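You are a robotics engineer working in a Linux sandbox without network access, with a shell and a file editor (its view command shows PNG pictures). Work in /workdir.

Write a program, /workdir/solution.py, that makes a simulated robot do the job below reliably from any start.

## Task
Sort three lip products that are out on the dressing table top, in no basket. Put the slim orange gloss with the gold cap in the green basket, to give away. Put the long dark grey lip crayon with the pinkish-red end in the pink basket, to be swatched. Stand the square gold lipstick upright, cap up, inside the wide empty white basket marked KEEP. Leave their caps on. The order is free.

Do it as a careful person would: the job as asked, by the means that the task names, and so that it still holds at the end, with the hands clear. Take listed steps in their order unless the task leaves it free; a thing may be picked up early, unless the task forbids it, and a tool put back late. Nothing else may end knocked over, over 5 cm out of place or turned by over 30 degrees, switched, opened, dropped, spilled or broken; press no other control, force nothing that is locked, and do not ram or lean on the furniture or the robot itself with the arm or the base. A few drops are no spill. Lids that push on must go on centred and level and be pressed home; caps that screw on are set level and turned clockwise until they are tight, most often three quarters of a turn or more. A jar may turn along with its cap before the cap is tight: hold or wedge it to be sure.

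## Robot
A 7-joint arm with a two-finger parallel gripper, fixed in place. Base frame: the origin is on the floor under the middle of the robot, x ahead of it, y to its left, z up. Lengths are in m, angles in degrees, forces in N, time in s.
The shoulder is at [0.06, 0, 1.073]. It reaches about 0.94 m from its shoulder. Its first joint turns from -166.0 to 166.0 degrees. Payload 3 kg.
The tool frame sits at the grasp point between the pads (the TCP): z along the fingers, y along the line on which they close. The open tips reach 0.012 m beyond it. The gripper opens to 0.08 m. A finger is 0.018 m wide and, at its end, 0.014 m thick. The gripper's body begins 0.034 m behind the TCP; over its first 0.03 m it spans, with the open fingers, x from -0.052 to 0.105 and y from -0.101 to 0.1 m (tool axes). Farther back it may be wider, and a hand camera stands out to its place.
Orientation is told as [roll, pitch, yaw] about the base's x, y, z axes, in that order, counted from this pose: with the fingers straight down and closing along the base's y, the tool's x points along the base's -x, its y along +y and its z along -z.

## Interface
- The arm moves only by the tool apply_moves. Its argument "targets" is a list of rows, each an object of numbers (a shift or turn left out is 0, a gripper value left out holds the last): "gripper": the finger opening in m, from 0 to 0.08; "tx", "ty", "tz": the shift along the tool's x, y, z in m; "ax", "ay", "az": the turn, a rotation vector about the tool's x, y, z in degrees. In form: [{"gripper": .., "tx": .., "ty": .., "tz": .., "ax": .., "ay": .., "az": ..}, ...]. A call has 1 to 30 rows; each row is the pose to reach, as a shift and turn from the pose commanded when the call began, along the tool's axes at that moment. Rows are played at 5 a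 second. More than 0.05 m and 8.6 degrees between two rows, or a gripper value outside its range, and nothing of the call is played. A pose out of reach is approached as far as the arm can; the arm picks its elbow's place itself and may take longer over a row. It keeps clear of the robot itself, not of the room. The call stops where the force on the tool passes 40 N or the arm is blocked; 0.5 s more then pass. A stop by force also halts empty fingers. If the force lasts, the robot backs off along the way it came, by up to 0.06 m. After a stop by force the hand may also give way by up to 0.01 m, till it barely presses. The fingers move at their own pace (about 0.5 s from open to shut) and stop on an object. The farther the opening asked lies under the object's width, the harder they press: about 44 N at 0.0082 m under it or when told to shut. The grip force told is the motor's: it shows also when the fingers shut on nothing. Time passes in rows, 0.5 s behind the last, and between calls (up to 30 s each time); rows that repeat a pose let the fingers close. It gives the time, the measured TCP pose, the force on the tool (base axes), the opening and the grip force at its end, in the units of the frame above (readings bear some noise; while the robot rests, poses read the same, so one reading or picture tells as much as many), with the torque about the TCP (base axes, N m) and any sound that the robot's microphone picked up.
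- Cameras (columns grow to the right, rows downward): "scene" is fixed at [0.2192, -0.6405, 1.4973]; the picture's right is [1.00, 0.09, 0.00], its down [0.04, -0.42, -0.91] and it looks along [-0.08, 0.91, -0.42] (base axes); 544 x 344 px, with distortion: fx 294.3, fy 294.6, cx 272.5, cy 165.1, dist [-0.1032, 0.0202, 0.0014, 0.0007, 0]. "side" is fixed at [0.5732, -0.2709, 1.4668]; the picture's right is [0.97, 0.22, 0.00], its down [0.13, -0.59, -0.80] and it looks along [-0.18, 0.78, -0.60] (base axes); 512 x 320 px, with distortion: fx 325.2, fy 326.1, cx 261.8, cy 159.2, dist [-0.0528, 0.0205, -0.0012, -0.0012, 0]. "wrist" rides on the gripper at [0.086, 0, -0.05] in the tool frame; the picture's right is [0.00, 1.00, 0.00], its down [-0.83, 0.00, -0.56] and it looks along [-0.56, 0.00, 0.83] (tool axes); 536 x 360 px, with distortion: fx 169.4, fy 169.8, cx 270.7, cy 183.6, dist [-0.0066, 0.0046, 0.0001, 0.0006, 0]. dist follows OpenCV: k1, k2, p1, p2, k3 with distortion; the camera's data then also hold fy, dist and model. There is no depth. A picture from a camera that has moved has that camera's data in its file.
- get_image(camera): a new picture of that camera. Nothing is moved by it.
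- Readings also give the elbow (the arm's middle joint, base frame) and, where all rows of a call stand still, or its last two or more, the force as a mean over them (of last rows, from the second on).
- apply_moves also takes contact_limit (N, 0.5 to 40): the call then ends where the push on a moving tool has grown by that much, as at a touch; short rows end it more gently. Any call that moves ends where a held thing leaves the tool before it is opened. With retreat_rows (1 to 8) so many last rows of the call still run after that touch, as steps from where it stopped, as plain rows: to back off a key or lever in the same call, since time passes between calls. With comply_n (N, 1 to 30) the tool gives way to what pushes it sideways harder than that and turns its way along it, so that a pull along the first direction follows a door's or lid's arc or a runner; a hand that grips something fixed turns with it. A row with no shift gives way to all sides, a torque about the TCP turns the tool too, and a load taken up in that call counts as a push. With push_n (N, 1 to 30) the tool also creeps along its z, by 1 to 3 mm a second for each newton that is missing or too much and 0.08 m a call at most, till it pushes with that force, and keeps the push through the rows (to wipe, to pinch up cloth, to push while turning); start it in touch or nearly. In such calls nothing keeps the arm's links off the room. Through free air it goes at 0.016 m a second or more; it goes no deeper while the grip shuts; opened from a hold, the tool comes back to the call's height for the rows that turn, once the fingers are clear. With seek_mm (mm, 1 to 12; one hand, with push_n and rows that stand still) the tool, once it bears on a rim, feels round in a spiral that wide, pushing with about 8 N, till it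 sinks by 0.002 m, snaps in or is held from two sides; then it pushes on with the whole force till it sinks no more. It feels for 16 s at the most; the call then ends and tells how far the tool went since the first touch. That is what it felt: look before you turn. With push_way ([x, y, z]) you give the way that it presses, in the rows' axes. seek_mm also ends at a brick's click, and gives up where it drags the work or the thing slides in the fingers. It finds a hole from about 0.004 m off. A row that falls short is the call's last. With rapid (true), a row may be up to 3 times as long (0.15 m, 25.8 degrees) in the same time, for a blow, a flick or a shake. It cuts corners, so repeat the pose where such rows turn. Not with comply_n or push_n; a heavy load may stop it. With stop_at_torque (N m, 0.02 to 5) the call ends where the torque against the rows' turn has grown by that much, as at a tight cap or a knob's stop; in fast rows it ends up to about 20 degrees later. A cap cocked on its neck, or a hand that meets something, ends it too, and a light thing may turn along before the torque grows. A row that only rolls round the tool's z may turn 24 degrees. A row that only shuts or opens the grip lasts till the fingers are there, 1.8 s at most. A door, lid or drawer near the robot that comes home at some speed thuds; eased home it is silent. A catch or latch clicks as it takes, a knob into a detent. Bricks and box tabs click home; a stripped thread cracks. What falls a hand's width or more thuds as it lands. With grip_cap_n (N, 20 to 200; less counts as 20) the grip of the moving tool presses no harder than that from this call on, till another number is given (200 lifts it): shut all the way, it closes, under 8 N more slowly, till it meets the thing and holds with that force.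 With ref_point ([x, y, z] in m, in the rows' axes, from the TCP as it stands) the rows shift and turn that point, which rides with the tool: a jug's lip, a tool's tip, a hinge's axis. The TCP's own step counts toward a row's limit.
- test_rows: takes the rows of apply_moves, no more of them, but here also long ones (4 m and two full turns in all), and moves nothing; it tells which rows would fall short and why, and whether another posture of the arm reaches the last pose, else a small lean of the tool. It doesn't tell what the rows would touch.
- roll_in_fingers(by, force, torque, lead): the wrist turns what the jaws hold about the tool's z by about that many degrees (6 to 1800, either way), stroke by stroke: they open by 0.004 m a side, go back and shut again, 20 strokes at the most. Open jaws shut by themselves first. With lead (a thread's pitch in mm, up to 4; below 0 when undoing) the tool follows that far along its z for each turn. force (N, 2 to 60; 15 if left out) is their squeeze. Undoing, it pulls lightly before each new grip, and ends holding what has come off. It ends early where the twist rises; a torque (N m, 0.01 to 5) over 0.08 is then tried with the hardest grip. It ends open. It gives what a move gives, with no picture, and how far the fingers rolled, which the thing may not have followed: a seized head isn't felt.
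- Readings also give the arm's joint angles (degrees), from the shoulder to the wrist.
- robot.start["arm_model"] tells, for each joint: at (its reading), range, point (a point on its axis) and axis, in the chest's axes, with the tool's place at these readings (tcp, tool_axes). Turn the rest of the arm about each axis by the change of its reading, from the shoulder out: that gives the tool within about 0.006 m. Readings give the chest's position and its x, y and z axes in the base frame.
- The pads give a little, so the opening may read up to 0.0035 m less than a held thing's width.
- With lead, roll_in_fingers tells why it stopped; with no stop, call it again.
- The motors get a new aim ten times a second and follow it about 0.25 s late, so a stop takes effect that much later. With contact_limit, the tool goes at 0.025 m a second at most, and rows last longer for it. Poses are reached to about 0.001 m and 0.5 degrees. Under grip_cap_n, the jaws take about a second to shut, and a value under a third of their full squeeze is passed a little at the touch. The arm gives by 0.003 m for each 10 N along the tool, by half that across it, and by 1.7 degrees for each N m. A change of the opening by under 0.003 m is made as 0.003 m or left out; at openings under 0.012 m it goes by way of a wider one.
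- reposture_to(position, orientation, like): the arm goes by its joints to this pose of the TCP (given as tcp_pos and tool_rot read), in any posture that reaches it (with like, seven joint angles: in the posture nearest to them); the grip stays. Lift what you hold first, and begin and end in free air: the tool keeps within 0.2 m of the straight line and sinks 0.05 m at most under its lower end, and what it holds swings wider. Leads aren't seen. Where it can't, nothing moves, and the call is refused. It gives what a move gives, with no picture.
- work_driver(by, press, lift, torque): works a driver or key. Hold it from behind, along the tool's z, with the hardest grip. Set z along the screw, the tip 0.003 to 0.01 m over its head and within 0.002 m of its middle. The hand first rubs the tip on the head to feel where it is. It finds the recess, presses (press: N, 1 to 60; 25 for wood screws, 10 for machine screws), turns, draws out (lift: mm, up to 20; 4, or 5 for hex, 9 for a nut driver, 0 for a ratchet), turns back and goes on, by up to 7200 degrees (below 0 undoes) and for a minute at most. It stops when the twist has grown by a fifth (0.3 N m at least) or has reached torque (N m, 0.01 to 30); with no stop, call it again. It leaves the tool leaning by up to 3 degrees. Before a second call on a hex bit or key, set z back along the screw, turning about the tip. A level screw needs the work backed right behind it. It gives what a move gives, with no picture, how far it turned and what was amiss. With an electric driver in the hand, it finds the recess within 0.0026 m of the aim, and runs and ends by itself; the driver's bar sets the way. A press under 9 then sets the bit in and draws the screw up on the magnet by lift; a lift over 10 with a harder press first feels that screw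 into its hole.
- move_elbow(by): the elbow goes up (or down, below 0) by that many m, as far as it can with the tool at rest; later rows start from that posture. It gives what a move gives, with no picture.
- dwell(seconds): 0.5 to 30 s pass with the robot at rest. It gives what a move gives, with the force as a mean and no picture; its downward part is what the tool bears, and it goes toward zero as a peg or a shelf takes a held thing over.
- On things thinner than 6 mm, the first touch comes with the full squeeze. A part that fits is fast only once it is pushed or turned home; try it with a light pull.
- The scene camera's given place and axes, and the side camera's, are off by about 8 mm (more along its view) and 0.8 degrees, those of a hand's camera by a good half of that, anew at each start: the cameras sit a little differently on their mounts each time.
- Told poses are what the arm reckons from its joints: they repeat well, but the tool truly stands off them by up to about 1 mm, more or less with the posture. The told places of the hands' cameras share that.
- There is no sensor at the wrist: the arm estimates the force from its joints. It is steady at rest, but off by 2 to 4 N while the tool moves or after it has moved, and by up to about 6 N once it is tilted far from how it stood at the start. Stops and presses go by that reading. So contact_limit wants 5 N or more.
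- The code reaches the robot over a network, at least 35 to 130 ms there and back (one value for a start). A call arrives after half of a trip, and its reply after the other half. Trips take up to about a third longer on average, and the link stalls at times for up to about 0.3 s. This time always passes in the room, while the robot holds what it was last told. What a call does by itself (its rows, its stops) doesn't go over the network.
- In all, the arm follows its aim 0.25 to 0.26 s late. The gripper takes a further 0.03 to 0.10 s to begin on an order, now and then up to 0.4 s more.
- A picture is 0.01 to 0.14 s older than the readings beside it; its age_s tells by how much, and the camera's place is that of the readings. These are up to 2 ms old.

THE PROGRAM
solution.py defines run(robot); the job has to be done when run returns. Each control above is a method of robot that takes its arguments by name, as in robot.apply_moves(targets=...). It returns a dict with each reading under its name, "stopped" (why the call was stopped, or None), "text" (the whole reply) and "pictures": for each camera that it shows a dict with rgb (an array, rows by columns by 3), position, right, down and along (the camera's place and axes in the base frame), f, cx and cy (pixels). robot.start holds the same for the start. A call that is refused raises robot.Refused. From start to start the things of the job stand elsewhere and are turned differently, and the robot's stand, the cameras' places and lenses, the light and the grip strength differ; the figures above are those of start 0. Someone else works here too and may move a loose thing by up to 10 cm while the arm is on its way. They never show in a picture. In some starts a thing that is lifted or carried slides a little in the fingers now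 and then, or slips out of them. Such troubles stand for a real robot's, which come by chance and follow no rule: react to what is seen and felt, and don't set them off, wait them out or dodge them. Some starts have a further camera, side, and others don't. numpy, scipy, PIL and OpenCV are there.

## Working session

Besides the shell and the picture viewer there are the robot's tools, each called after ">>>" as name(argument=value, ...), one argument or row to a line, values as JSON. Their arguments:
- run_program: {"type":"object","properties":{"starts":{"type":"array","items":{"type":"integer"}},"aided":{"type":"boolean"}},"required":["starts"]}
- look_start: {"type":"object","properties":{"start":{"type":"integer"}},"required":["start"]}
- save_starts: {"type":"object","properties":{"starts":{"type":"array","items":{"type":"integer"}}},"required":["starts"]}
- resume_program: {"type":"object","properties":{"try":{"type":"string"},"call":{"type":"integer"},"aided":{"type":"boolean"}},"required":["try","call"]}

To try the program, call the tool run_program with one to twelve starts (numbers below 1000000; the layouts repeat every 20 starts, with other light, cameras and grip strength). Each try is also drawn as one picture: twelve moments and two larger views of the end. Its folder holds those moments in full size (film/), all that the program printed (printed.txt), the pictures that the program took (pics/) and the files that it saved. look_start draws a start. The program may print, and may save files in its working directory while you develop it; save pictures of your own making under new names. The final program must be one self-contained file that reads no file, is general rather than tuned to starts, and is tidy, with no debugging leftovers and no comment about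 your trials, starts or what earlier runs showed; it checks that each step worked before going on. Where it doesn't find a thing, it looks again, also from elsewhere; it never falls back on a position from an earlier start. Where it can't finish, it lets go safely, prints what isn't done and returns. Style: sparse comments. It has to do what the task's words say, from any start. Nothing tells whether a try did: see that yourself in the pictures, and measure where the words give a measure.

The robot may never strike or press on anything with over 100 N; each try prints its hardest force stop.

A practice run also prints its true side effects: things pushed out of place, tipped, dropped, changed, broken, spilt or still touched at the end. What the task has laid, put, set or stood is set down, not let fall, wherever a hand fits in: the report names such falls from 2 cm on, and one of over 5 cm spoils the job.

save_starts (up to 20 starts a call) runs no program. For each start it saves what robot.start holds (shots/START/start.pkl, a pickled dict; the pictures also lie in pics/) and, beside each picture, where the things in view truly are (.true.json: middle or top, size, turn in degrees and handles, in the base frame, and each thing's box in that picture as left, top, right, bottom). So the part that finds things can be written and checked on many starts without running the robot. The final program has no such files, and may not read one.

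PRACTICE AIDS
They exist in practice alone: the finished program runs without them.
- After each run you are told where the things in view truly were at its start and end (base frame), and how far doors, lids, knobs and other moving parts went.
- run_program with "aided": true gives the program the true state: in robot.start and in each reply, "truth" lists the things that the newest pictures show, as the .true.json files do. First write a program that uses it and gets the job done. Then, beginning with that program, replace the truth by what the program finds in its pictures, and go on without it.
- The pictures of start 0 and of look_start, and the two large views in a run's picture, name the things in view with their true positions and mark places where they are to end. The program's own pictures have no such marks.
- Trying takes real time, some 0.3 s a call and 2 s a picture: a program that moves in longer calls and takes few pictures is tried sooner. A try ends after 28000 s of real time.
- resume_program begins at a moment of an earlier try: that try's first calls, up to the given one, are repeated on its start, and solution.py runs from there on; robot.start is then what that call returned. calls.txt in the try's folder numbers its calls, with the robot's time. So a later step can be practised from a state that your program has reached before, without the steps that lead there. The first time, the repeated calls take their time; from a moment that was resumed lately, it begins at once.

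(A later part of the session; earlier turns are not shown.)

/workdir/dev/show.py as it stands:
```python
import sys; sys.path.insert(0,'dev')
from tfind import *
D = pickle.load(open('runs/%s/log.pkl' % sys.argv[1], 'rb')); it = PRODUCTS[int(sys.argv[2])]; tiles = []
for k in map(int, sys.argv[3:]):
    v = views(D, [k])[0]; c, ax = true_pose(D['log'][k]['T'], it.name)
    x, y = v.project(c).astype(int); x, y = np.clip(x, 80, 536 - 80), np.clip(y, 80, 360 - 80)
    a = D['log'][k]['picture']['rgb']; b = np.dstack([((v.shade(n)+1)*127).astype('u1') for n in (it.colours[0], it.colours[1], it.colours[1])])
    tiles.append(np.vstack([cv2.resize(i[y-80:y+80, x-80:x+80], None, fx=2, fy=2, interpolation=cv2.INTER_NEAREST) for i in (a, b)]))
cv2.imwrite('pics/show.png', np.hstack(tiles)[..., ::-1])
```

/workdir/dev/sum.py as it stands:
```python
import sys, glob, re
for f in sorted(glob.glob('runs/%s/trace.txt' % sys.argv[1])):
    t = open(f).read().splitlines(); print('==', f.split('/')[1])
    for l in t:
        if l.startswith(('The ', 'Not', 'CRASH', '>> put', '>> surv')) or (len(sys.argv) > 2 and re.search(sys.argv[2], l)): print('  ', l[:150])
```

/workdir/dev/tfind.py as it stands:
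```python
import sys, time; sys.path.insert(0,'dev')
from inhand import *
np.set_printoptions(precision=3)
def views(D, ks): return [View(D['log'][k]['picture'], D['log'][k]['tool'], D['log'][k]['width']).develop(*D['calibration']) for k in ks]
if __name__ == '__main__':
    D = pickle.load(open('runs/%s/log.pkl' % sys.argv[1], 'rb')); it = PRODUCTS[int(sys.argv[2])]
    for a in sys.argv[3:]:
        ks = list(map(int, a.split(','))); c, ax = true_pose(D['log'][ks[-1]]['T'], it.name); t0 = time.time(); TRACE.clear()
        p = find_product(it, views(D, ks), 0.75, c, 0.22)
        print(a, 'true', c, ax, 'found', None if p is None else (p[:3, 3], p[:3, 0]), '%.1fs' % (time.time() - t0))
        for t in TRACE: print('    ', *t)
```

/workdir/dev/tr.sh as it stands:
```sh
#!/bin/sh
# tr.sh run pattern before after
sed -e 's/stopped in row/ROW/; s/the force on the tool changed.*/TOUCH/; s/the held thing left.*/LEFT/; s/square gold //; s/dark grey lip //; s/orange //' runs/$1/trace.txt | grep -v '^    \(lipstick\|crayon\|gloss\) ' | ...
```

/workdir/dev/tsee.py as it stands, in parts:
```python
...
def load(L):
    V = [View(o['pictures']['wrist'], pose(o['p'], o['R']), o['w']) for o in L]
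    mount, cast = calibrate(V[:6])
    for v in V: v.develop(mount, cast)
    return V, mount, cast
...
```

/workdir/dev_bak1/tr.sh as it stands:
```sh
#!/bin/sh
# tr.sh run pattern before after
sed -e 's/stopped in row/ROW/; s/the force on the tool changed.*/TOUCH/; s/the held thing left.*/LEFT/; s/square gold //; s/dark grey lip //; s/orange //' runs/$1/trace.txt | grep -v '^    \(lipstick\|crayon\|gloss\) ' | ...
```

>>> run_program(
  starts=[81,82,83,84,86],
  aided=true,
)

```text
start 81: the program ran to its end; ended at 384 s after 168 calls; force stops 0; side effects: none; picture: runs/018_start81/film.png
truly, at the start (base frame, m): lip gloss middle [0.294, 0.689, 0.757], turned -47.0 degrees; give away basket top [0.635, 0.413, 0.752], turned -141.0 degrees; lip crayon middle [0.381, 0.636, 0.757], turned -45.0 degrees; to swatch basket top [0.167, 0.774, 0.752], turned -147.0 degrees; square lipstick middle [0.424, 0.538, 0.765], turned -45.0 degrees; keep basket top [0.564, 0.706, 0.752], turned -45.0 degrees; to swatch basket middle [0.167, 0.774, 0.778], turned -147.0 degrees; square lipstick cap middle [0.424, 0.538, 0.809], turned -45.0 degrees; lip gloss wand cap middle [0.309, 0.703, 0.757], turned -47.0 degrees
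truly, at the end (base frame, m): lip gloss middle [0.652, 0.43, 0.76], turned -50.0 degrees; give away basket top [0.637, 0.417, 0.752], turned -141.0 degrees; lip crayon middle [0.142, 0.758, 0.76], turned -56.0 degrees; to swatch basket top [0.167, 0.774, 0.752], turned -147.0 degrees; square lipstick middle [0.424, 0.538, 0.765], turned -45.0 degrees; keep basket top [0.564, 0.706, 0.752], turned -45.0 degrees; square lipstick cap middle [0.424, 0.538, 0.809], turned -45.0 degrees; give away basket middle [0.637, 0.417, 0.778], turned -141.0 degrees; lip gloss wand cap middle [0.668, 0.443, 0.76], turned -50.0 degrees
truly, parts that move: lipstick carton flap turns from 0 (shut) to 170 (open) degrees: -0 at the start, -0 to -0 on the way, -0 at the end; lipstick carton flap turns from 0 (shut) to 170 (open) degrees: -0 at the start, -0 to -0 on the way, -0 at the end; parcel scale tare button slides from 0 (shut) to 2 (open) mm: -0 at the start, -0 to -0 on the way, -0 at the end; cooler door turns from 0 (shut) to 115 (open) degrees: 0 at the start, 0 to 0 on the way, 0 at the end; right unit top drawer slides from 0 (shut) to 400 (open) mm: 0 at the start, 0 to 0 on the way, 0 at the end; lipstick carton flap turns from 0 (shut) to 170 (open) degrees: -0 at the start, -0 to -0 on the way, -0 at the end; right unit second drawer slides from 0 (shut) to 400 (open) mm: 0 at the start, 0 to 0 on the way, 0 at the end
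The dark grey lip crayon: TEST drop at -1.000.
The orange gloss: TEST drop at 0.017.  cpu 130

start 82: the program ran to its end; ended at 509 s after 218 calls; force stops 0; side effects: none; picture: runs/018_start82/film.png
truly, at the start (base frame, m): lip gloss middle [0.365, 0.618, 0.757], turned -47.0 degrees; give away basket top [0.645, 0.246, 0.752], turned 138.0 degrees; lip crayon middle [0.452, 0.565, 0.757], turned -45.0 degrees; to swatch basket top [0.168, 0.759, 0.752], turned -31.0 degrees; square lipstick middle [0.495, 0.467, 0.765], turned -45.0 degrees; keep basket top [0.635, 0.635, 0.752], turned -45.0 degrees; give away basket middle [0.645, 0.246, 0.778], turned 138.0 degrees; square lipstick cap middle [0.495, 0.467, 0.809], turned -45.0 degrees
truly, at the end (base frame, m): lip gloss middle [0.639, 0.245, 0.76], turned 46.0 degrees; give away basket top [0.643, 0.244, 0.752], turned 139.0 degrees; lip crayon middle [0.167, 0.756, 0.76], turned 58.0 degrees; to swatch basket top [0.167, 0.757, 0.752], turned -31.0 degrees; square lipstick middle [0.495, 0.467, 0.765], turned -45.0 degrees; keep basket top [0.635, 0.635, 0.752], turned -45.0 degrees; square lipstick cap middle [0.495, 0.467, 0.809], turned -45.0 degrees; lip gloss wand cap middle [0.624, 0.259, 0.76], turned 46.0 degrees; give away basket middle [0.643, 0.244, 0.778], turned 139.0 degrees
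truly, parts that move: cooler door turns from 0 (shut) to 115 (open) degrees: 0 at the start, 0 to 0 on the way, 0 at the end; right unit top drawer slides from 0 (shut) to 400 (open) mm: 0 at the start, 0 to 0 on the way, 0 at the end; parcel scale tare button slides from 0 (shut) to 2 (open) mm: -0 at the start, -0 to -0 on the way, -0 at the end; lipstick carton flap turns from 0 (shut) to 170 (open) degrees: -0 at the start, -0 to -0 on the way, -0 at the end; lipstick carton flap turns from 0 (shut) to 170 (open) degrees: -0 at the start, -0 to -0 on the way, -0 at the end; lipstick carton flap turns from 0 (shut) to 170 (open) degrees: -0 at the start, -0 to -0 on the way, -0 at the end; lipstick twist barrel turns from 0 (shut) to 360 (open) degrees: -0 at the start, -0 to -0 on the way, -0 at the end; lipstick twist barrel turns from 0 (shut) to 360 (open) degrees: -0 at the start, -0 to -0 on the way, -0 at the end
The dark grey lip crayon: TEST drop at 0.022.
The orange gloss: TEST drop at 0.024.
The orange gloss: it is not where it was.
The orange gloss: there is no room for the hand.  cpu 189

start 83: the program ran to its end; ended at 1484 s after 636 calls; force stops 0; side effects: gloss on the floor; gloss/cap on the floor; picture: runs/018_start83/film.png
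truly, at the start (base frame, m): lip gloss middle [0.259, 0.653, 0.757], turned -47.0 degrees; give away basket top [0.74, 0.371, 0.752], turned -49.0 degrees; lip crayon middle [0.346, 0.6, 0.757], turned -45.0 degrees; to swatch basket top [0.092, 0.774, 0.752], turned 2.0 degrees; square lipstick middle [0.389, 0.502, 0.765], turned -45.0 degrees; keep basket top [0.529, 0.67, 0.752], turned -45.0 degrees; square lipstick cap middle [0.389, 0.502, 0.809], turned -45.0 degrees; lip gloss wand cap middle [0.274, 0.667, 0.757], turned -47.0 degrees; lip crayon cap middle [0.373, 0.628, 0.757], turned -45.0 degrees
truly, at the end (base frame, m): lip gloss middle [0.139, 0.481, 0.007], turned -92.0 degrees; give away basket top [0.74, 0.371, 0.752], turned -49.0 degrees; lip crayon middle [0.067, 0.766, 0.76], turned 94.0 degrees; to swatch basket top [0.092, 0.774, 0.752], turned 2.0 degrees; square lipstick middle [0.389, 0.502, 0.765], turned -45.0 degrees; keep basket top [0.529, 0.67, 0.752], turned -45.0 degrees; square lipstick cap middle [0.389, 0.502, 0.809], turned -45.0 degrees; give away basket middle [0.74, 0.371, 0.778], turned -49.0 degrees; keep basket middle [0.529, 0.67, 0.778], turned -45.0 degrees
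truly, parts that move: lipstick carton flap turns from 0 (shut) to 170 (open) degrees: -0 at the start, -0 to -0 on the way, -0 at the end; lipstick carton flap turns from 0 (shut) to 170 (open) degrees: -0 at the start, -0 to -0 on the way, -0 at the end; parcel scale tare button slides from 0 (shut) to 2 (open) mm: -0 at the start, -0 to -0 on the way, -0 at the end; cooler door turns from 0 (shut) to 115 (open) degrees: 0 at the start, 0 to 0 on the way, 0 at the end; lipstick carton flap turns from 0 (shut) to 170 (open) degrees: -0 at the start, -0 to -0 on the way, -0 at the end; lipstick twist barrel turns from 0 (shut) to 360 (open) degrees: -0 at the start, -0 to -0 on the way, -0 at the end; lipstick twist barrel turns from 0 (shut) to 360 (open) degrees: -0 at the start, -0 to -0 on the way, -0 at the end; lipstick twist barrel turns from 0 (shut) to 360 (open) degrees: -0 at the start, -0 to -0 on the way, -0 at the end
The dark grey lip crayon: TEST drop at -1.000.
The orange gloss: stopped in row 1: the held thing left the tool; the commanded pose is now the measured one.
The orange gloss: it or its basket is nowhere to be seen.
The orange gloss: it is not where it was.
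The orange gloss: it is not where it was.
The orange gloss: it is not where it was.
The orange gloss: it is not where it was.
The orange gloss: it or its basket is nowhere to be seen.
The orange gloss: it is not where it was.
The orange gloss: it is not where it was.
Not done: the orange gloss is not in the green basket as asked (it is not where it was).  cpu 662

start 84: the program ran to its end; ended at 358 s after 166 calls; force stops 0; side effects: none; picture: runs/018_start84/film.png
truly, at the start (base frame, m): lip gloss middle [0.295, 0.618, 0.757], turned -47.0 degrees; give away basket top [0.722, 0.353, 0.752], turned 49.0 degrees; lip crayon middle [0.381, 0.565, 0.757], turned -45.0 degrees; to swatch basket top [0.034, 0.734, 0.752], turned 132.0 degrees; square lipstick middle [0.424, 0.467, 0.765], turned -45.0 degrees; keep basket top [0.564, 0.635, 0.752], turned -45.0 degrees; to swatch basket middle [0.034, 0.734, 0.778], turned 132.0 degrees; lip gloss wand cap middle [0.31, 0.632, 0.757], turned -47.0 degrees; square lipstick cap middle [0.424, 0.467, 0.809], turned -45.0 degrees; lip crayon cap middle [0.408, 0.592, 0.757], turned -45.0 degrees
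truly, at the end (base frame, m): lip gloss middle [0.711, 0.345, 0.76], turned -39.0 degrees; give away basket top [0.721, 0.354, 0.752], turned 49.0 degrees; lip crayon middle [0.052, 0.713, 0.76], turned 41.0 degrees; to swatch basket top [0.034, 0.734, 0.752], turned 132.0 degrees; square lipstick middle [0.424, 0.467, 0.765], turned -45.0 degrees; keep basket top [0.564, 0.635, 0.752], turned -45.0 degrees; square lipstick cap middle [0.424, 0.467, 0.809], turned -45.0 degrees; give away basket middle [0.721, 0.354, 0.778], turned 49.0 degrees; keep basket middle [0.564, 0.635, 0.778], turned -45.0 degrees; lip gloss wand cap middle [0.724, 0.361, 0.76], turned -39.0 degrees
truly, parts that move: lipstick carton flap turns from 0 (shut) to 170 (open) degrees: -0 at the start, -0 to -0 on the way, -0 at the end; lipstick carton flap turns from 0 (shut) to 170 (open) degrees: -0 at the start, -0 to -0 on the way, -0 at the end; parcel scale tare button slides from 0 (shut) to 2 (open) mm: -0 at the start, -0 to -0 on the way, -0 at the end; cooler door turns from 0 (shut) to 115 (open) degrees: 0 at the start, 0 to 0 on the way, 0 at the end; right unit top drawer slides from 0 (shut) to 400 (open) mm: 0 at the start, 0 to 0 on the way, 0 at the end; lipstick carton flap turns from 0 (shut) to 170 (open) degrees: -0 at the start, -0 to -0 on the way, -0 at the end; lipstick twist barrel turns from 0 (shut) to 360 (open) degrees: -0 at the start, -0 to -0 on the way, -0 at the end; lipstick twist barrel turns from 0 (shut) to 360 (open) degrees: -0 at the start, -0 to -0 on the way, -0 at the end
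The dark grey lip crayon: TEST drop at -1.000.
The orange gloss: TEST drop at 0.015.  cpu 121

start 86: the program ran to its end; ended at 343 s after 152 calls; force stops 0; side effects: none; picture: runs/018_start86/film.png
truly, at the start (base frame, m): lip gloss middle [0.259, 0.583, 0.757], turned -47.0 degrees; lip crayon middle [0.346, 0.529, 0.757], turned -45.0 degrees; to swatch basket top [0.093, 0.677, 0.752], turned 119.0 degrees; square lipstick middle [0.389, 0.431, 0.765], turned -45.0 degrees; keep basket top [0.529, 0.6, 0.752], turned -45.0 degrees; square lipstick cap middle [0.389, 0.431, 0.809], turned -45.0 degrees; lip crayon cap middle [0.373, 0.557, 0.757], turned -45.0 degrees; lip gloss wand cap middle [0.274, 0.596, 0.757], turned -47.0 degrees; keep basket middle [0.529, 0.6, 0.778], turned -45.0 degrees; give away basket middle [0.661, 0.268, 0.778], turned 18.0 degrees
truly, at the end (base frame, m): lip gloss middle [0.667, 0.269, 0.76], turned 108.0 degrees; give away basket top [0.661, 0.268, 0.752], turned 18.0 degrees; lip crayon middle [0.074, 0.711, 0.76], turned 29.0 degrees; to swatch basket top [0.093, 0.677, 0.752], turned 119.0 degrees; square lipstick middle [0.389, 0.431, 0.765], turned -45.0 degrees; keep basket top [0.529, 0.6, 0.752], turned -45.0 degrees; square lipstick cap middle [0.389, 0.431, 0.809], turned -45.0 degrees; give away basket middle [0.661, 0.268, 0.778], turned 18.0 degrees; keep basket middle [0.529, 0.6, 0.778], turned -45.0 degrees; lip gloss wand cap middle [0.686, 0.275, 0.76], turned 108.0 degrees
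truly, parts that move: lipstick carton flap turns from 0 (shut) to 170 (open) degrees: -0 at the start, -0 to -0 on the way, -0 at the end; lipstick carton flap turns from 0 (shut) to 170 (open) degrees: -0 at the start, -0 to -0 on the way, -0 at the end; parcel scale tare button slides from 0 (shut) to 2 (open) mm: -0 at the start, -0 to -0 on the way, -0 at the end; make-up remover spray trigger turns from 0 (shut) to 20 (open) degrees: -0 at the start, -0 to -0 on the way, -0 at the end; cooler door turns from 0 (shut) to 115 (open) degrees: 0 at the start, 0 to 0 on the way, 0 at the end; right unit top drawer slides from 0 (shut) to 400 (open) mm: 0 at the start, 0 to 0 on the way, 0 at the end; lipstick carton flap turns from 0 (shut) to 170 (open) degrees: -0 at the start, -0 to -0 on the way, -0 at the end; lipstick twist barrel turns from 0 (shut) to 360 (open) degrees: -0 at the start, -0 to -0 on the way, -0 at the end
The dark grey lip crayon: TEST drop at -1.000.
The orange gloss: stopped in row 8: the held thing left the tool; the commanded pose is now the measured one.  cpu 114
```

```bash
cd /workdir; python3 dev/sum.py '018_*' 'nudge' | grep -v 'surv\|not where' | head -40; dev/tr.sh 018_start83 'gloss: ROW' 22 14 | cut -c1-120
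```

```text
== 018_start81
   The dark grey lip crayon: TEST drop at -1.000.
   >> nudge dark grey lip crayon
   The orange gloss: TEST drop at 0.017.
   >> nudge orange gloss
== 018_start82
   The dark grey lip crayon: TEST drop at 0.022.
   >> nudge dark grey lip crayon
   The orange gloss: TEST drop at 0.024.
   >> nudge orange gloss
   >> nudge orange gloss
   The orange gloss: there is no room for the hand.
== 018_start83
   The dark grey lip crayon: TEST drop at -1.000.
   >> nudge dark grey lip crayon
   The orange gloss: stopped in row 1: the held thing left the tool; the commanded pose is now the measured one.
   The orange gloss: it or its basket is nowhere to be seen.
   >> nudge orange gloss
   The orange gloss: it or its basket is nowhere to be seen.
   >> nudge orange gloss
== 018_start84
   The dark grey lip crayon: TEST drop at -1.000.
   >> nudge dark grey lip crayon
   The orange gloss: TEST drop at 0.015.
   >> nudge orange gloss
== 018_start86
   The dark grey lip crayon: TEST drop at -1.000.
   >> nudge dark grey lip crayon
   The orange gloss: stopped in row 8: the held thing left the tool; the commanded pose is now the measured one.
81 apply 3  t=187.2 [0.061, 0.7707, 0.8726] [-0.2, 5.5, -178.3] F [1.2, -0.3, 0.5] w 0.0174  
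>> relocate crayon
82 apply 1  t=188.4 [0.061, 0.771, 0.8729] [-0.2, 5.5, -178.3] F [1.3, 0.7, 1.3] w 0.08  
83 apply 8  t=190.7 [0.0635, 0.7405, 0.9107] [-0.1, 0.2, 134.5] F [0.2, 1.4, 0.6] w 0.08  
  TRUE lip crayon [0.067, 0.766, 0.76] 94.0 90
85 picture 15
86 apply 11  t=194.9 [0.0637, 0.74, 0.9102] [0.3, 0.1, 59.6] F [-0.3, 0.1, 1.2] w 0.08  
88 picture 16
    confirm pink 0.78 [0.0011 0.0214]
>> take gloss
89 apply 1  t=201.5 [0.0636, 0.74, 0.9101] [0.3, 0.1, 59.7] F [-0.2, 0.1, 1.2] w 0.037  
90 apply 24  t=207.1 [0.2415, 0.6575, 0.8777] [0.2, 16.9, -150.5] F [-1.3, -0.6, 1.9] w 0.037  
91 apply 2  t=208.1 [0.2558, 0.6509, 0.8752] [0.0, 17.9, -138.3] F [-0.6, -1.3, 1.6] w 0.037  
93 picture 17
    confirm pink 0.89 [0.0008 0.0435]
94 apply 1  t=213.3 [0.2547, 0.6505, 0.8741] [0.0, 17.9, -136.5] F [0.3, -0.7, 2.6] w 0.037  
95 apply 4 8 t=217.6 [0.2545, 0.6515, 0.7828] [0.0, 17.9, -136.2] F [0.3, -0.5, 4.7] w 0.037  
96 apply 20 5 t=221.8 [0.255, 0.6502, 0.7647] [0.0, 17.9, -136.2] F [-0.5, 0.2, 4.6] w 0.037 ROW 18: TOUCH
97 apply 8 5 t=223.6 [0.2538, 0.6507, 0.7646] [0.0, 18.4, -136.7] F [0.0, -0.4, 4.3] w 0.037 ROW 5: TOUCH
98 apply 1  t=224.6 [0.2538, 0.6508, 0.7645] [-0.1, 18.4, -136.7] F [-0.3, -0.1, 4.1] w 0.0141  
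99 apply 4  t=226.0 [0.2548, 0.6496, 0.8833] [0.0, 18.3, -136.7] F [0.8, 0.0, 2.1] w 0.0018  
100 apply 18  t=226.6 [0.2572, 0.6485, 0.8838] [-0.1, 18.4, -137.2] F [-0.6, -1.2, 1.9] w 0.0 ROW 1: LEFT
The gloss: ROW 1: LEFT
>> recover gloss
>> let_go 
101 apply 1  t=227.6 [0.257, 0.6485, 0.8838] [-0.1, 18.4, -137.2] F [-0.6, -1.2, 1.9] w 0.012  
>> relocate gloss
102 apply 1  t=228.9 [0.257, 0.6485, 0.8838] [-0.1, 18.4, -137.2] F [-0.6, -1.2, 2.0] w 0.08  
103 apply 18  t=233.1 [0.2707, 0.6602, 0.9098] [0.1, 0.0, 117.1] F [-0.2, -0.6, 2.3] w 0.08  
  TRUE lip gloss [0.139, 0.481, 0.007] -92.0 90
105 picture 18
106 apply 11  t=237.3 [0.2705, 0.6614, 0.9103] [-0.1, -0.1, 42.5] F [0.3, -0.4, 0.2] w 0.08  
108 picture 19
>> survey
109 apply 1  t=239.4 [0.2708, 0.6612, 0.9102] [-0.1, -0.1, 42.4] F [0.1, -0.5, 0.1] w 0.08  
110 apply 8  t=241.7 [0.0832, 0.6597, 1.0197] [0.2, 10.2, 88.0] F [1.9, -0.4, 0.9] w 0.08  
112 picture 20
```

```bash
cd /workdir; sed -e 's/stopped in row/ROW/; s/the force on the tool changed.*/TOUCH/' runs/018_start82/trace.txt | awk '/gloss: TEST/,/deliver orange/' | grep -v 'picture\|^[0-9]* apply [0-9]*  t.*w 0.0[78]' | cut -c1-120 | head -70
```

```text
The orange gloss: TEST drop at 0.024.
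>> recover orange gloss
>> let_go 
104 apply 1  t=234.8 [0.685, 0.2916, 0.8528] [0.2, 18.1, 138.1] F [1.2, 1.6, -1.9] w 0.012  
105 apply 1  t=235.6 [0.6848, 0.2915, 0.8739] [0.2, 18.1, 138.1] F [-0.8, 0.7, 0.1] w 0.012  
>> relocate orange gloss
  TRUE lip gloss [0.694, 0.285, 0.757] 48.0 90
    orange gloss 0.1 0.94 False [0.687 0.292 0.757] [-0.73  0.68  0.  ]
    orange gloss 0.1 0.94 False [0.687 0.292 0.757] [-0.73  0.68  0.  ]
    orange gloss 0.16 0.94 True [0.686 0.29  0.764] [-0.77  0.59  0.24]
    orange gloss 0.15 0.94 True [0.686 0.29  0.764] [-0.77  0.59  0.24]
    orange gloss 0.16 0.94 True [0.686 0.29  0.764] [-0.77  0.59  0.24]
    orange gloss -0.1 0.9 True [0.683 0.291 0.767] [-0.03  0.42 -0.91]
>> take orange gloss
>> nudge orange gloss
>> relocate orange gloss
    orange gloss 0.09 0.94 False [0.688 0.291 0.757] [-0.73  0.68  0.  ]
    orange gloss 0.09 0.94 False [0.688 0.291 0.757] [-0.73  0.68  0.  ]
    orange gloss 0.15 0.94 True [0.685 0.29  0.763] [-0.77  0.58  0.26]
    orange gloss -0.07 0.9 True [0.686 0.291 0.761] [-0.08  0.45 -0.89]
    orange gloss -0.11 0.92 True [0.68  0.292 0.771] [-0.1   0.48 -0.87]
    orange gloss 0.15 0.94 True [0.685 0.29  0.764] [-0.77  0.58  0.26]
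120 apply 1  t=279.6 [0.6856, 0.2905, 0.91] [0.1, -0.1, 69.5] F [0.8, 1.8, 0.4] w 0.0  
121 apply 5  t=281.4 [0.7485, 0.2456, 0.8725] [-0.1, 13.0, 53.0] F [0.4, 0.2, -1.5] w 0.0  
122 apply 3 8 t=285.6 [0.7486, 0.2459, 0.7848] [-0.2, 12.9, 53.0] F [1.9, 1.4, 0.5] w 0.0  
123 apply 13 5 t=288.8 [0.749, 0.2462, 0.7656] [0.2, 13.2, 52.6] F [-0.2, 2.4, -0.7] w 0.0  
124 apply 6 8 t=296.0 [0.6166, 0.3457, 0.7653] [-0.2, 12.9, 52.9] F [0.3, 1.1, -0.4] w 0.0  
>> relocate orange gloss
125 apply 4  t=297.4 [0.6166, 0.345, 0.8743] [-0.2, 12.8, 52.9] F [-0.2, 1.9, -0.7] w 0.0  
  TRUE lip gloss [0.575, 0.372, 0.757] 53.0 90
    orange gloss -0.61 0.85 False [0.561 0.384 0.757] [-0.81  0.59  0.  ]
    orange gloss -0.89 0.88 False [0.551 0.373 0.757] [-0.75 -0.66  0.  ]
    orange gloss -0.79 0.82 True [0.559 0.379 0.794] [-0.38  0.66 -0.64]
    orange gloss -0.72 0.83 True [0.558 0.376 0.795] [-0.42  0.61 -0.67]
    orange gloss -1.0 0.87 True [0.546 0.394 0.786] [-0.4   0.69 -0.61]
    orange gloss -1.0 0.79 True [0.557 0.376 0.814] [-0.41  0.7  -0.58]
The orange gloss: it is not where it was.
>> recover orange gloss
>> survey
    green 1.39 0.79 0.74
    pink 1.19 0.72 0.45
    white 0.67 0.62 0.93
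    orange gloss 0.1 0.97 False [0.569 0.376 0.757] [-0.79  0.61  0.  ]
    orange gloss 0.1 0.97 False [0.569 0.376 0.757] [-0.79  0.61  0.  ]
    orange gloss 0.1 0.97 False [0.569 0.376 0.757] [-0.79  0.61  0.  ]
    orange gloss 0.1 0.97 False [0.569 0.376 0.757] [-0.79  0.61  0.  ]
    orange gloss 0.37 0.47 True [0.237 0.989 0.796] [-0.91 -0.27  0.32]
    orange gloss -0.13 0.97 True [0.562 0.38  0.77 ] [-0.26  0.39 -0.88]
    orange gloss 0.17 0.97 True [0.569 0.377 0.755] [-0.8   0.58  0.13]
    orange gloss -0.13 0.97 True [0.562 0.38  0.77 ] [-0.27  0.39 -0.88]
>> relocate dark grey lip crayon
    dark grey lip crayon 0.82 0.98 False [0.165 0.757 0.757] [-0.85  0.53  0.  ]
    dark grey lip crayon 0.82 0.98 False [0.165 0.757 0.757] [-0.85  0.53  0.  ]
    dark grey lip crayon 0.0 0.85 False [0.446 0.803 0.757] [ 0.99 -0.13  0.  ]
    confirm pink 0.74 [0.002  0.3264]
>> take orange gloss
>> nudge orange gloss
>> relocate orange gloss
    orange gloss 0.29 -0.04 False [0.228 1.082 0.757] [-0.87  0.5   0.  ]
    orange gloss -0.42 0.09 False [0.285 1.071 0.757] [-0.66  0.75  0.  ]
    orange gloss 0.63 0.32 True [0.238 1.012 0.798] [ 0.81 -0.58  0.05]
    orange gloss 0.61 0.33 True [0.238 1.009 0.799] [ 0.82 -0.58  0.06]
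    orange gloss -0.04 0.34 True [0.235 0.991 0.804] [-0.63  0.77 -0.09]
    orange gloss 0.09 0.26 True [0.257 1.005 0.788] [ 0.31  0.85 -0.43]
The orange gloss: there is no room for the hand.
>> recover orange gloss
>> survey
    green 1.39 0.78 0.74
    pink 1.18 0.73 0.45
    white 0.67 0.61 0.93
```

```bash
cd /workdir; for f in runs/0*/trace.txt; do if grep -q 'held thing left' $f; then echo "== $f"; awk '/apply/ && /held thing left/ {print prev; print substr($0,1,105); w=1; next} /apply/ {prev=substr($0,1,105)} w && /TRUE (lip|square)/ {print; w=0}' $f; fi; done 2>/dev/null | head -90
```

```text
== runs/010_start41/trace.txt
27 apply 1  t=64.9 [0.4238, 0.5381, 0.8112] [-0.2, -17.9, 95.1] F [1.3, 0.2, 0.6] w 0.0252  
28 apply 3  t=66.2 [0.4227, 0.538, 0.8863] [-0.4, -18.1, 95.4] F [1.7, -0.5, 0.3] w 0.0062 stopped in row
  TRUE square lipstick [0.419, 0.536, 0.765] -78.0 0
== runs/010_start43/trace.txt
51 apply 1  t=103.4 [0.3153, 0.5702, 0.7632] [0.4, -8.9, 45.3] F [-0.6, 0.2, 1.0] w 0.0134  
52 apply 4  t=104.9 [0.3158, 0.5702, 0.8682] [0.0, -8.9, 45.3] F [-1.9, -0.3, 0.1] w 0.0 stopped in row 4
  TRUE lip crayon [0.338, 0.587, 0.757] -43.0 90
== runs/010_start47/trace.txt
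98 apply 4  t=209.6 [0.296, 0.6156, 0.8713] [0.2, 17.6, 41.7] F [-1.1, 1.7, -0.4] w 0.0142  
99 apply 17  t=211.7 [0.4569, 0.4619, 0.8812] [0.1, 11.2, 26.9] F [-2.5, -1.7, 2.6] w 0.0 stopped in row 
  TRUE lip gloss [0.454, 0.476, 0.757] -93.0 90
== runs/010_start49/trace.txt
27 apply 1  t=65.4 [0.4946, 0.47, 0.8125] [-0.2, -8.8, 119.7] F [0.1, 1.6, 1.6] w 0.0218  
28 apply 3  t=66.7 [0.4945, 0.4686, 0.8879] [-0.5, -8.9, 119.6] F [0.2, 1.3, 0.6] w 0.0019 stopped in row
  TRUE square lipstick [0.494, 0.468, 0.765] -72.0 0
67 apply 1  t=133.9 [0.4221, 0.5355, 0.764] [0.0, -9.3, 44.9] F [0.9, 0.7, 0.7] w 0.0134  
68 apply 4  t=135.8 [0.4222, 0.5351, 0.8698] [-0.1, -9.3, 44.9] F [0.5, 1.8, 0.2] w 0.0 stopped in row 4:
  TRUE lip crayon [0.446, 0.558, 0.757] -45.0 90
83 apply 1  t=167.4 [0.4155, 0.5282, 0.7642] [-0.4, -9.1, 44.7] F [-0.6, -0.3, 0.5] w 0.0134  
84 apply 4  t=168.6 [0.4155, 0.5279, 0.8527] [-0.3, -9.5, 44.7] F [1.2, 2.1, 2.0] w 0.0 stopped in row 4:
  TRUE lip crayon [0.444, 0.557, 0.757] -45.0 90
144 apply 10  t=281.1 [0.1325, 0.811, 0.9002] [-10.9, 9.2, -179.2] F [-0.2, -0.1, -0.9] w 0.0134  
147 apply 10  t=283.7 [0.1303, 0.7924, 0.9041] [-8.4, 6.5, 168.0] F [1.2, 1.3, 0.3] w 0.0 stopped in row 
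  TRUE lip crayon [0.065, 0.795, 0.757] 112.0 90
== runs/010_start50/trace.txt
27 apply 1  t=60.4 [0.4241, 0.5381, 0.811] [0.3, -18.2, 95.5] F [-1.0, 0.9, 0.8] w 0.025  
28 apply 3  t=61.5 [0.4236, 0.5383, 0.8865] [0.3, -18.2, 95.5] F [0.3, -0.4, 0.9] w 0.0 stopped in row 3:
  TRUE square lipstick [0.42, 0.538, 0.765] -96.0 0
92 apply 1  t=165.4 [0.2787, 0.6751, 0.7645] [0.4, -17.9, 42.5] F [-2.2, 0.4, 1.5] w 0.014  
93 apply 4  t=166.6 [0.2786, 0.6741, 0.8468] [0.5, -18.0, 42.5] F [-0.6, 0.7, 0.7] w 0.0 stopped in row 4
  TRUE lip gloss [0.296, 0.692, 0.757] -48.0 90
== runs/010_start58/trace.txt
76 apply 4  t=147.1 [0.328, 0.55, 0.8736] [11.1, -8.8, 40.9] F [-1.5, -3.4, 0.9] w 0.0139  
77 apply 19  t=148.8 [0.444, 0.4733, 0.8775] [8.5, -5.9, 50.2] F [-0.6, -1.8, -0.1] w 0.0 stopped in row 
  TRUE lip gloss [0.396, 0.432, 0.757] 77.0 90
== runs/012_start41/trace.txt
80 apply 4  t=180.6 [0.3103, 0.6926, 0.8712] [4.1, -17.7, 41.6] F [2.1, -0.9, 0.4] w 0.0143  
81 apply 15  t=181.4 [0.3234, 0.6818, 0.8728] [3.9, -17.4, 41.7] F [2.3, 0.5, 0.3] w 0.0 stopped in row 1
  TRUE lip gloss [0.298, 0.685, 0.757] -47.0 90
98 apply 1  t=213.9 [0.307, 0.6938, 0.7646] [0.0, -18.1, 43.6] F [2.9, -0.7, 2.5] w 0.014  
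99 apply 4  t=215.5 [0.3067, 0.6936, 0.8684] [-0.3, -17.8, 43.7] F [2.1, 0.4, 0.2] w 0.0003 stopped in ro
  TRUE lip gloss [0.299, 0.688, 0.757] -47.0 90
== runs/012_start58/trace.txt
79 apply 4  t=160.6 [0.3538, 0.5735, 0.873] [11.1, 8.9, 44.0] F [0.6, -3.8, 0.0] w 0.0137  
80 apply 18  t=162.0 [0.4461, 0.5106, 0.8768] [9.1, 4.8, 51.0] F [-1.5, -2.4, 0.4] w 0.0 stopped in row 4
  TRUE lip gloss [0.404, 0.53, 0.757] -43.0 90
== runs/014_start41/trace.txt
83 apply 1  t=190.8 [0.2918, 0.6855, 0.7645] [0.0, -18.1, 43.2] F [2.6, -1.1, 0.0] w 0.014  
84 apply 4  t=192.3 [0.291, 0.6849, 0.8626] [0.0, -18.2, 43.3] F [2.5, 1.2, -0.4] w 0.0005 stopped in row
  TRUE lip gloss [0.292, 0.689, 0.757] -47.0 90
== runs/015_start60/trace.txt
49 apply 1  t=106.7 [0.4479, 0.5682, 0.7637] [0.0, -8.9, 43.7] F [-1.1, 0.0, 0.1] w 0.019  
50 apply 4  t=116.5 [0.448, 0.5674, 0.8727] [-0.3, -8.9, 43.8] F [-1.2, 0.1, 1.0] w 0.0 stopped in row 4:
  TRUE square lipstick [0.427, 0.537, 0.76] -49.0 90
== runs/015_start75/trace.txt
53 apply 5  t=123.8 [0.3923, 0.393, 0.8872] [0.3, 50.0, 91.9] F [1.6, -0.2, -1.2] w 0.0191  
54 apply 14  t=125.3 [0.3809, 0.4066, 0.8865] [0.5, 48.7, 122.7] F [1.8, -2.7, -4.3] w 0.0 stopped in row
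  TRUE square lipstick [0.461, 0.445, 0.76] -10.0 90
== runs/016_start64/trace.txt
137 apply 11  t=273.9 [0.6617, 0.3634, 0.9105] [0.1, -0.5, 1.8] F [-0.8, -2.1, -2.2] w 0.0139  
140 apply 7  t=279.4 [0.7186, 0.3531, 0.8899] [0.0, 0.1, 50.1] F [-2.4, 0.5, -2.4] w 0.0 stopped in row 7
  TRUE lip gloss [0.701, 0.346, 0.76] -45.0 90
== runs/016_start78/trace.txt
84 apply 1  t=178.6 [0.4192, 0.5301, 0.7637] [-0.1, -9.1, 44.6] F [0.1, -0.2, 0.1] w 0.0135  
85 apply 4  t=180.7 [0.4191, 0.5294, 0.8777] [-0.1, -9.1, 44.6] F [-1.2, -1.2, 0.9] w 0.0 stopped in row 
  TRUE lip crayon [0.416, 0.526, 0.757] -45.0 90
103 apply 4  t=220.8 [0.4183, 0.5256, 0.8766] [0.0, -8.9, 45.0] F [0.6, -1.4, -1.5] w 0.0135  
104 apply 10  t=222.3 [0.3076, 0.5804, 0.8833] [-0.2, -2.3, 43.8] F [2.1, -1.0, -1.1] w 0.0 stopped in ro
  TRUE lip crayon [0.316, 0.545, 0.757] -46.0 90
== runs/017_start67/trace.txt
98 apply 1  t=228.0 [0.6243, 0.2628, 0.8889] [0.1, 0.3, 8.2] F [1.0, 0.4, 0.0] w 0.0139  
99 apply 3 8 t=231.0 [0.6242, 0.2636, 0.8208] [0.1, 0.3, 8.3] F [1.3, 0.5, 1.2] w 0.0 stopped in row 3: t
  TRUE lip gloss [0.609, 0.242, 0.76] 97.0 90
== runs/018_start83/trace.txt
99 apply 4  t=226.0 [0.2548, 0.6496, 0.8833] [0.0, 18.3, -136.7] F [0.8, 0.0, 2.1] w 0.0018  
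100 apply 18  t=226.6 [0.2572, 0.6485, 0.8838] [-0.1, 18.4, -137.2] F [-0.6, -1.2, 1.9] w 0.0 stopped in 
  TRUE lip gloss [0.139, 0.481, 0.007] -92.0 90
== runs/018_start86/trace.txt
109 apply 4  t=257.5 [0.2584, 0.6016, 0.875] [0.1, 18.0, 43.7] F [-0.9, 2.2, -2.3] w 0.0141  
110 apply 16  t=259.6 [0.4337, 0.4774, 0.8749] [0.3, 18.1, 32.1] F [-2.8, 1.8, 0.0] w 0.0006 stopped in r
  TRUE lip gloss [0.384, 0.496, 0.757] 124.0 90
```

```bash
cd /workdir; cat > /tmp/a.py <<'E'
import sys; sys.path.insert(0,'dev')
from tfind import *
D = pickle.load(open('runs/018_start82/log.pkl','rb'))
ks=[k for k,o in enumerate(D['log']) if o['T']['lip gloss'].get('centre',[0])[0] in (0.575,0.694)]; print(ks)
E
python3 /tmp/a.py; python3 dev/show.py 018_start82 2 19 20 23 24 26
```

```text
[18, 19, 20, 21, 22, 23, 24, 25, 26, 27, 28, 29, 30, 31, 32, 33, 34, 35, 36, 37, 38, 39, 40, 41, 42]
```

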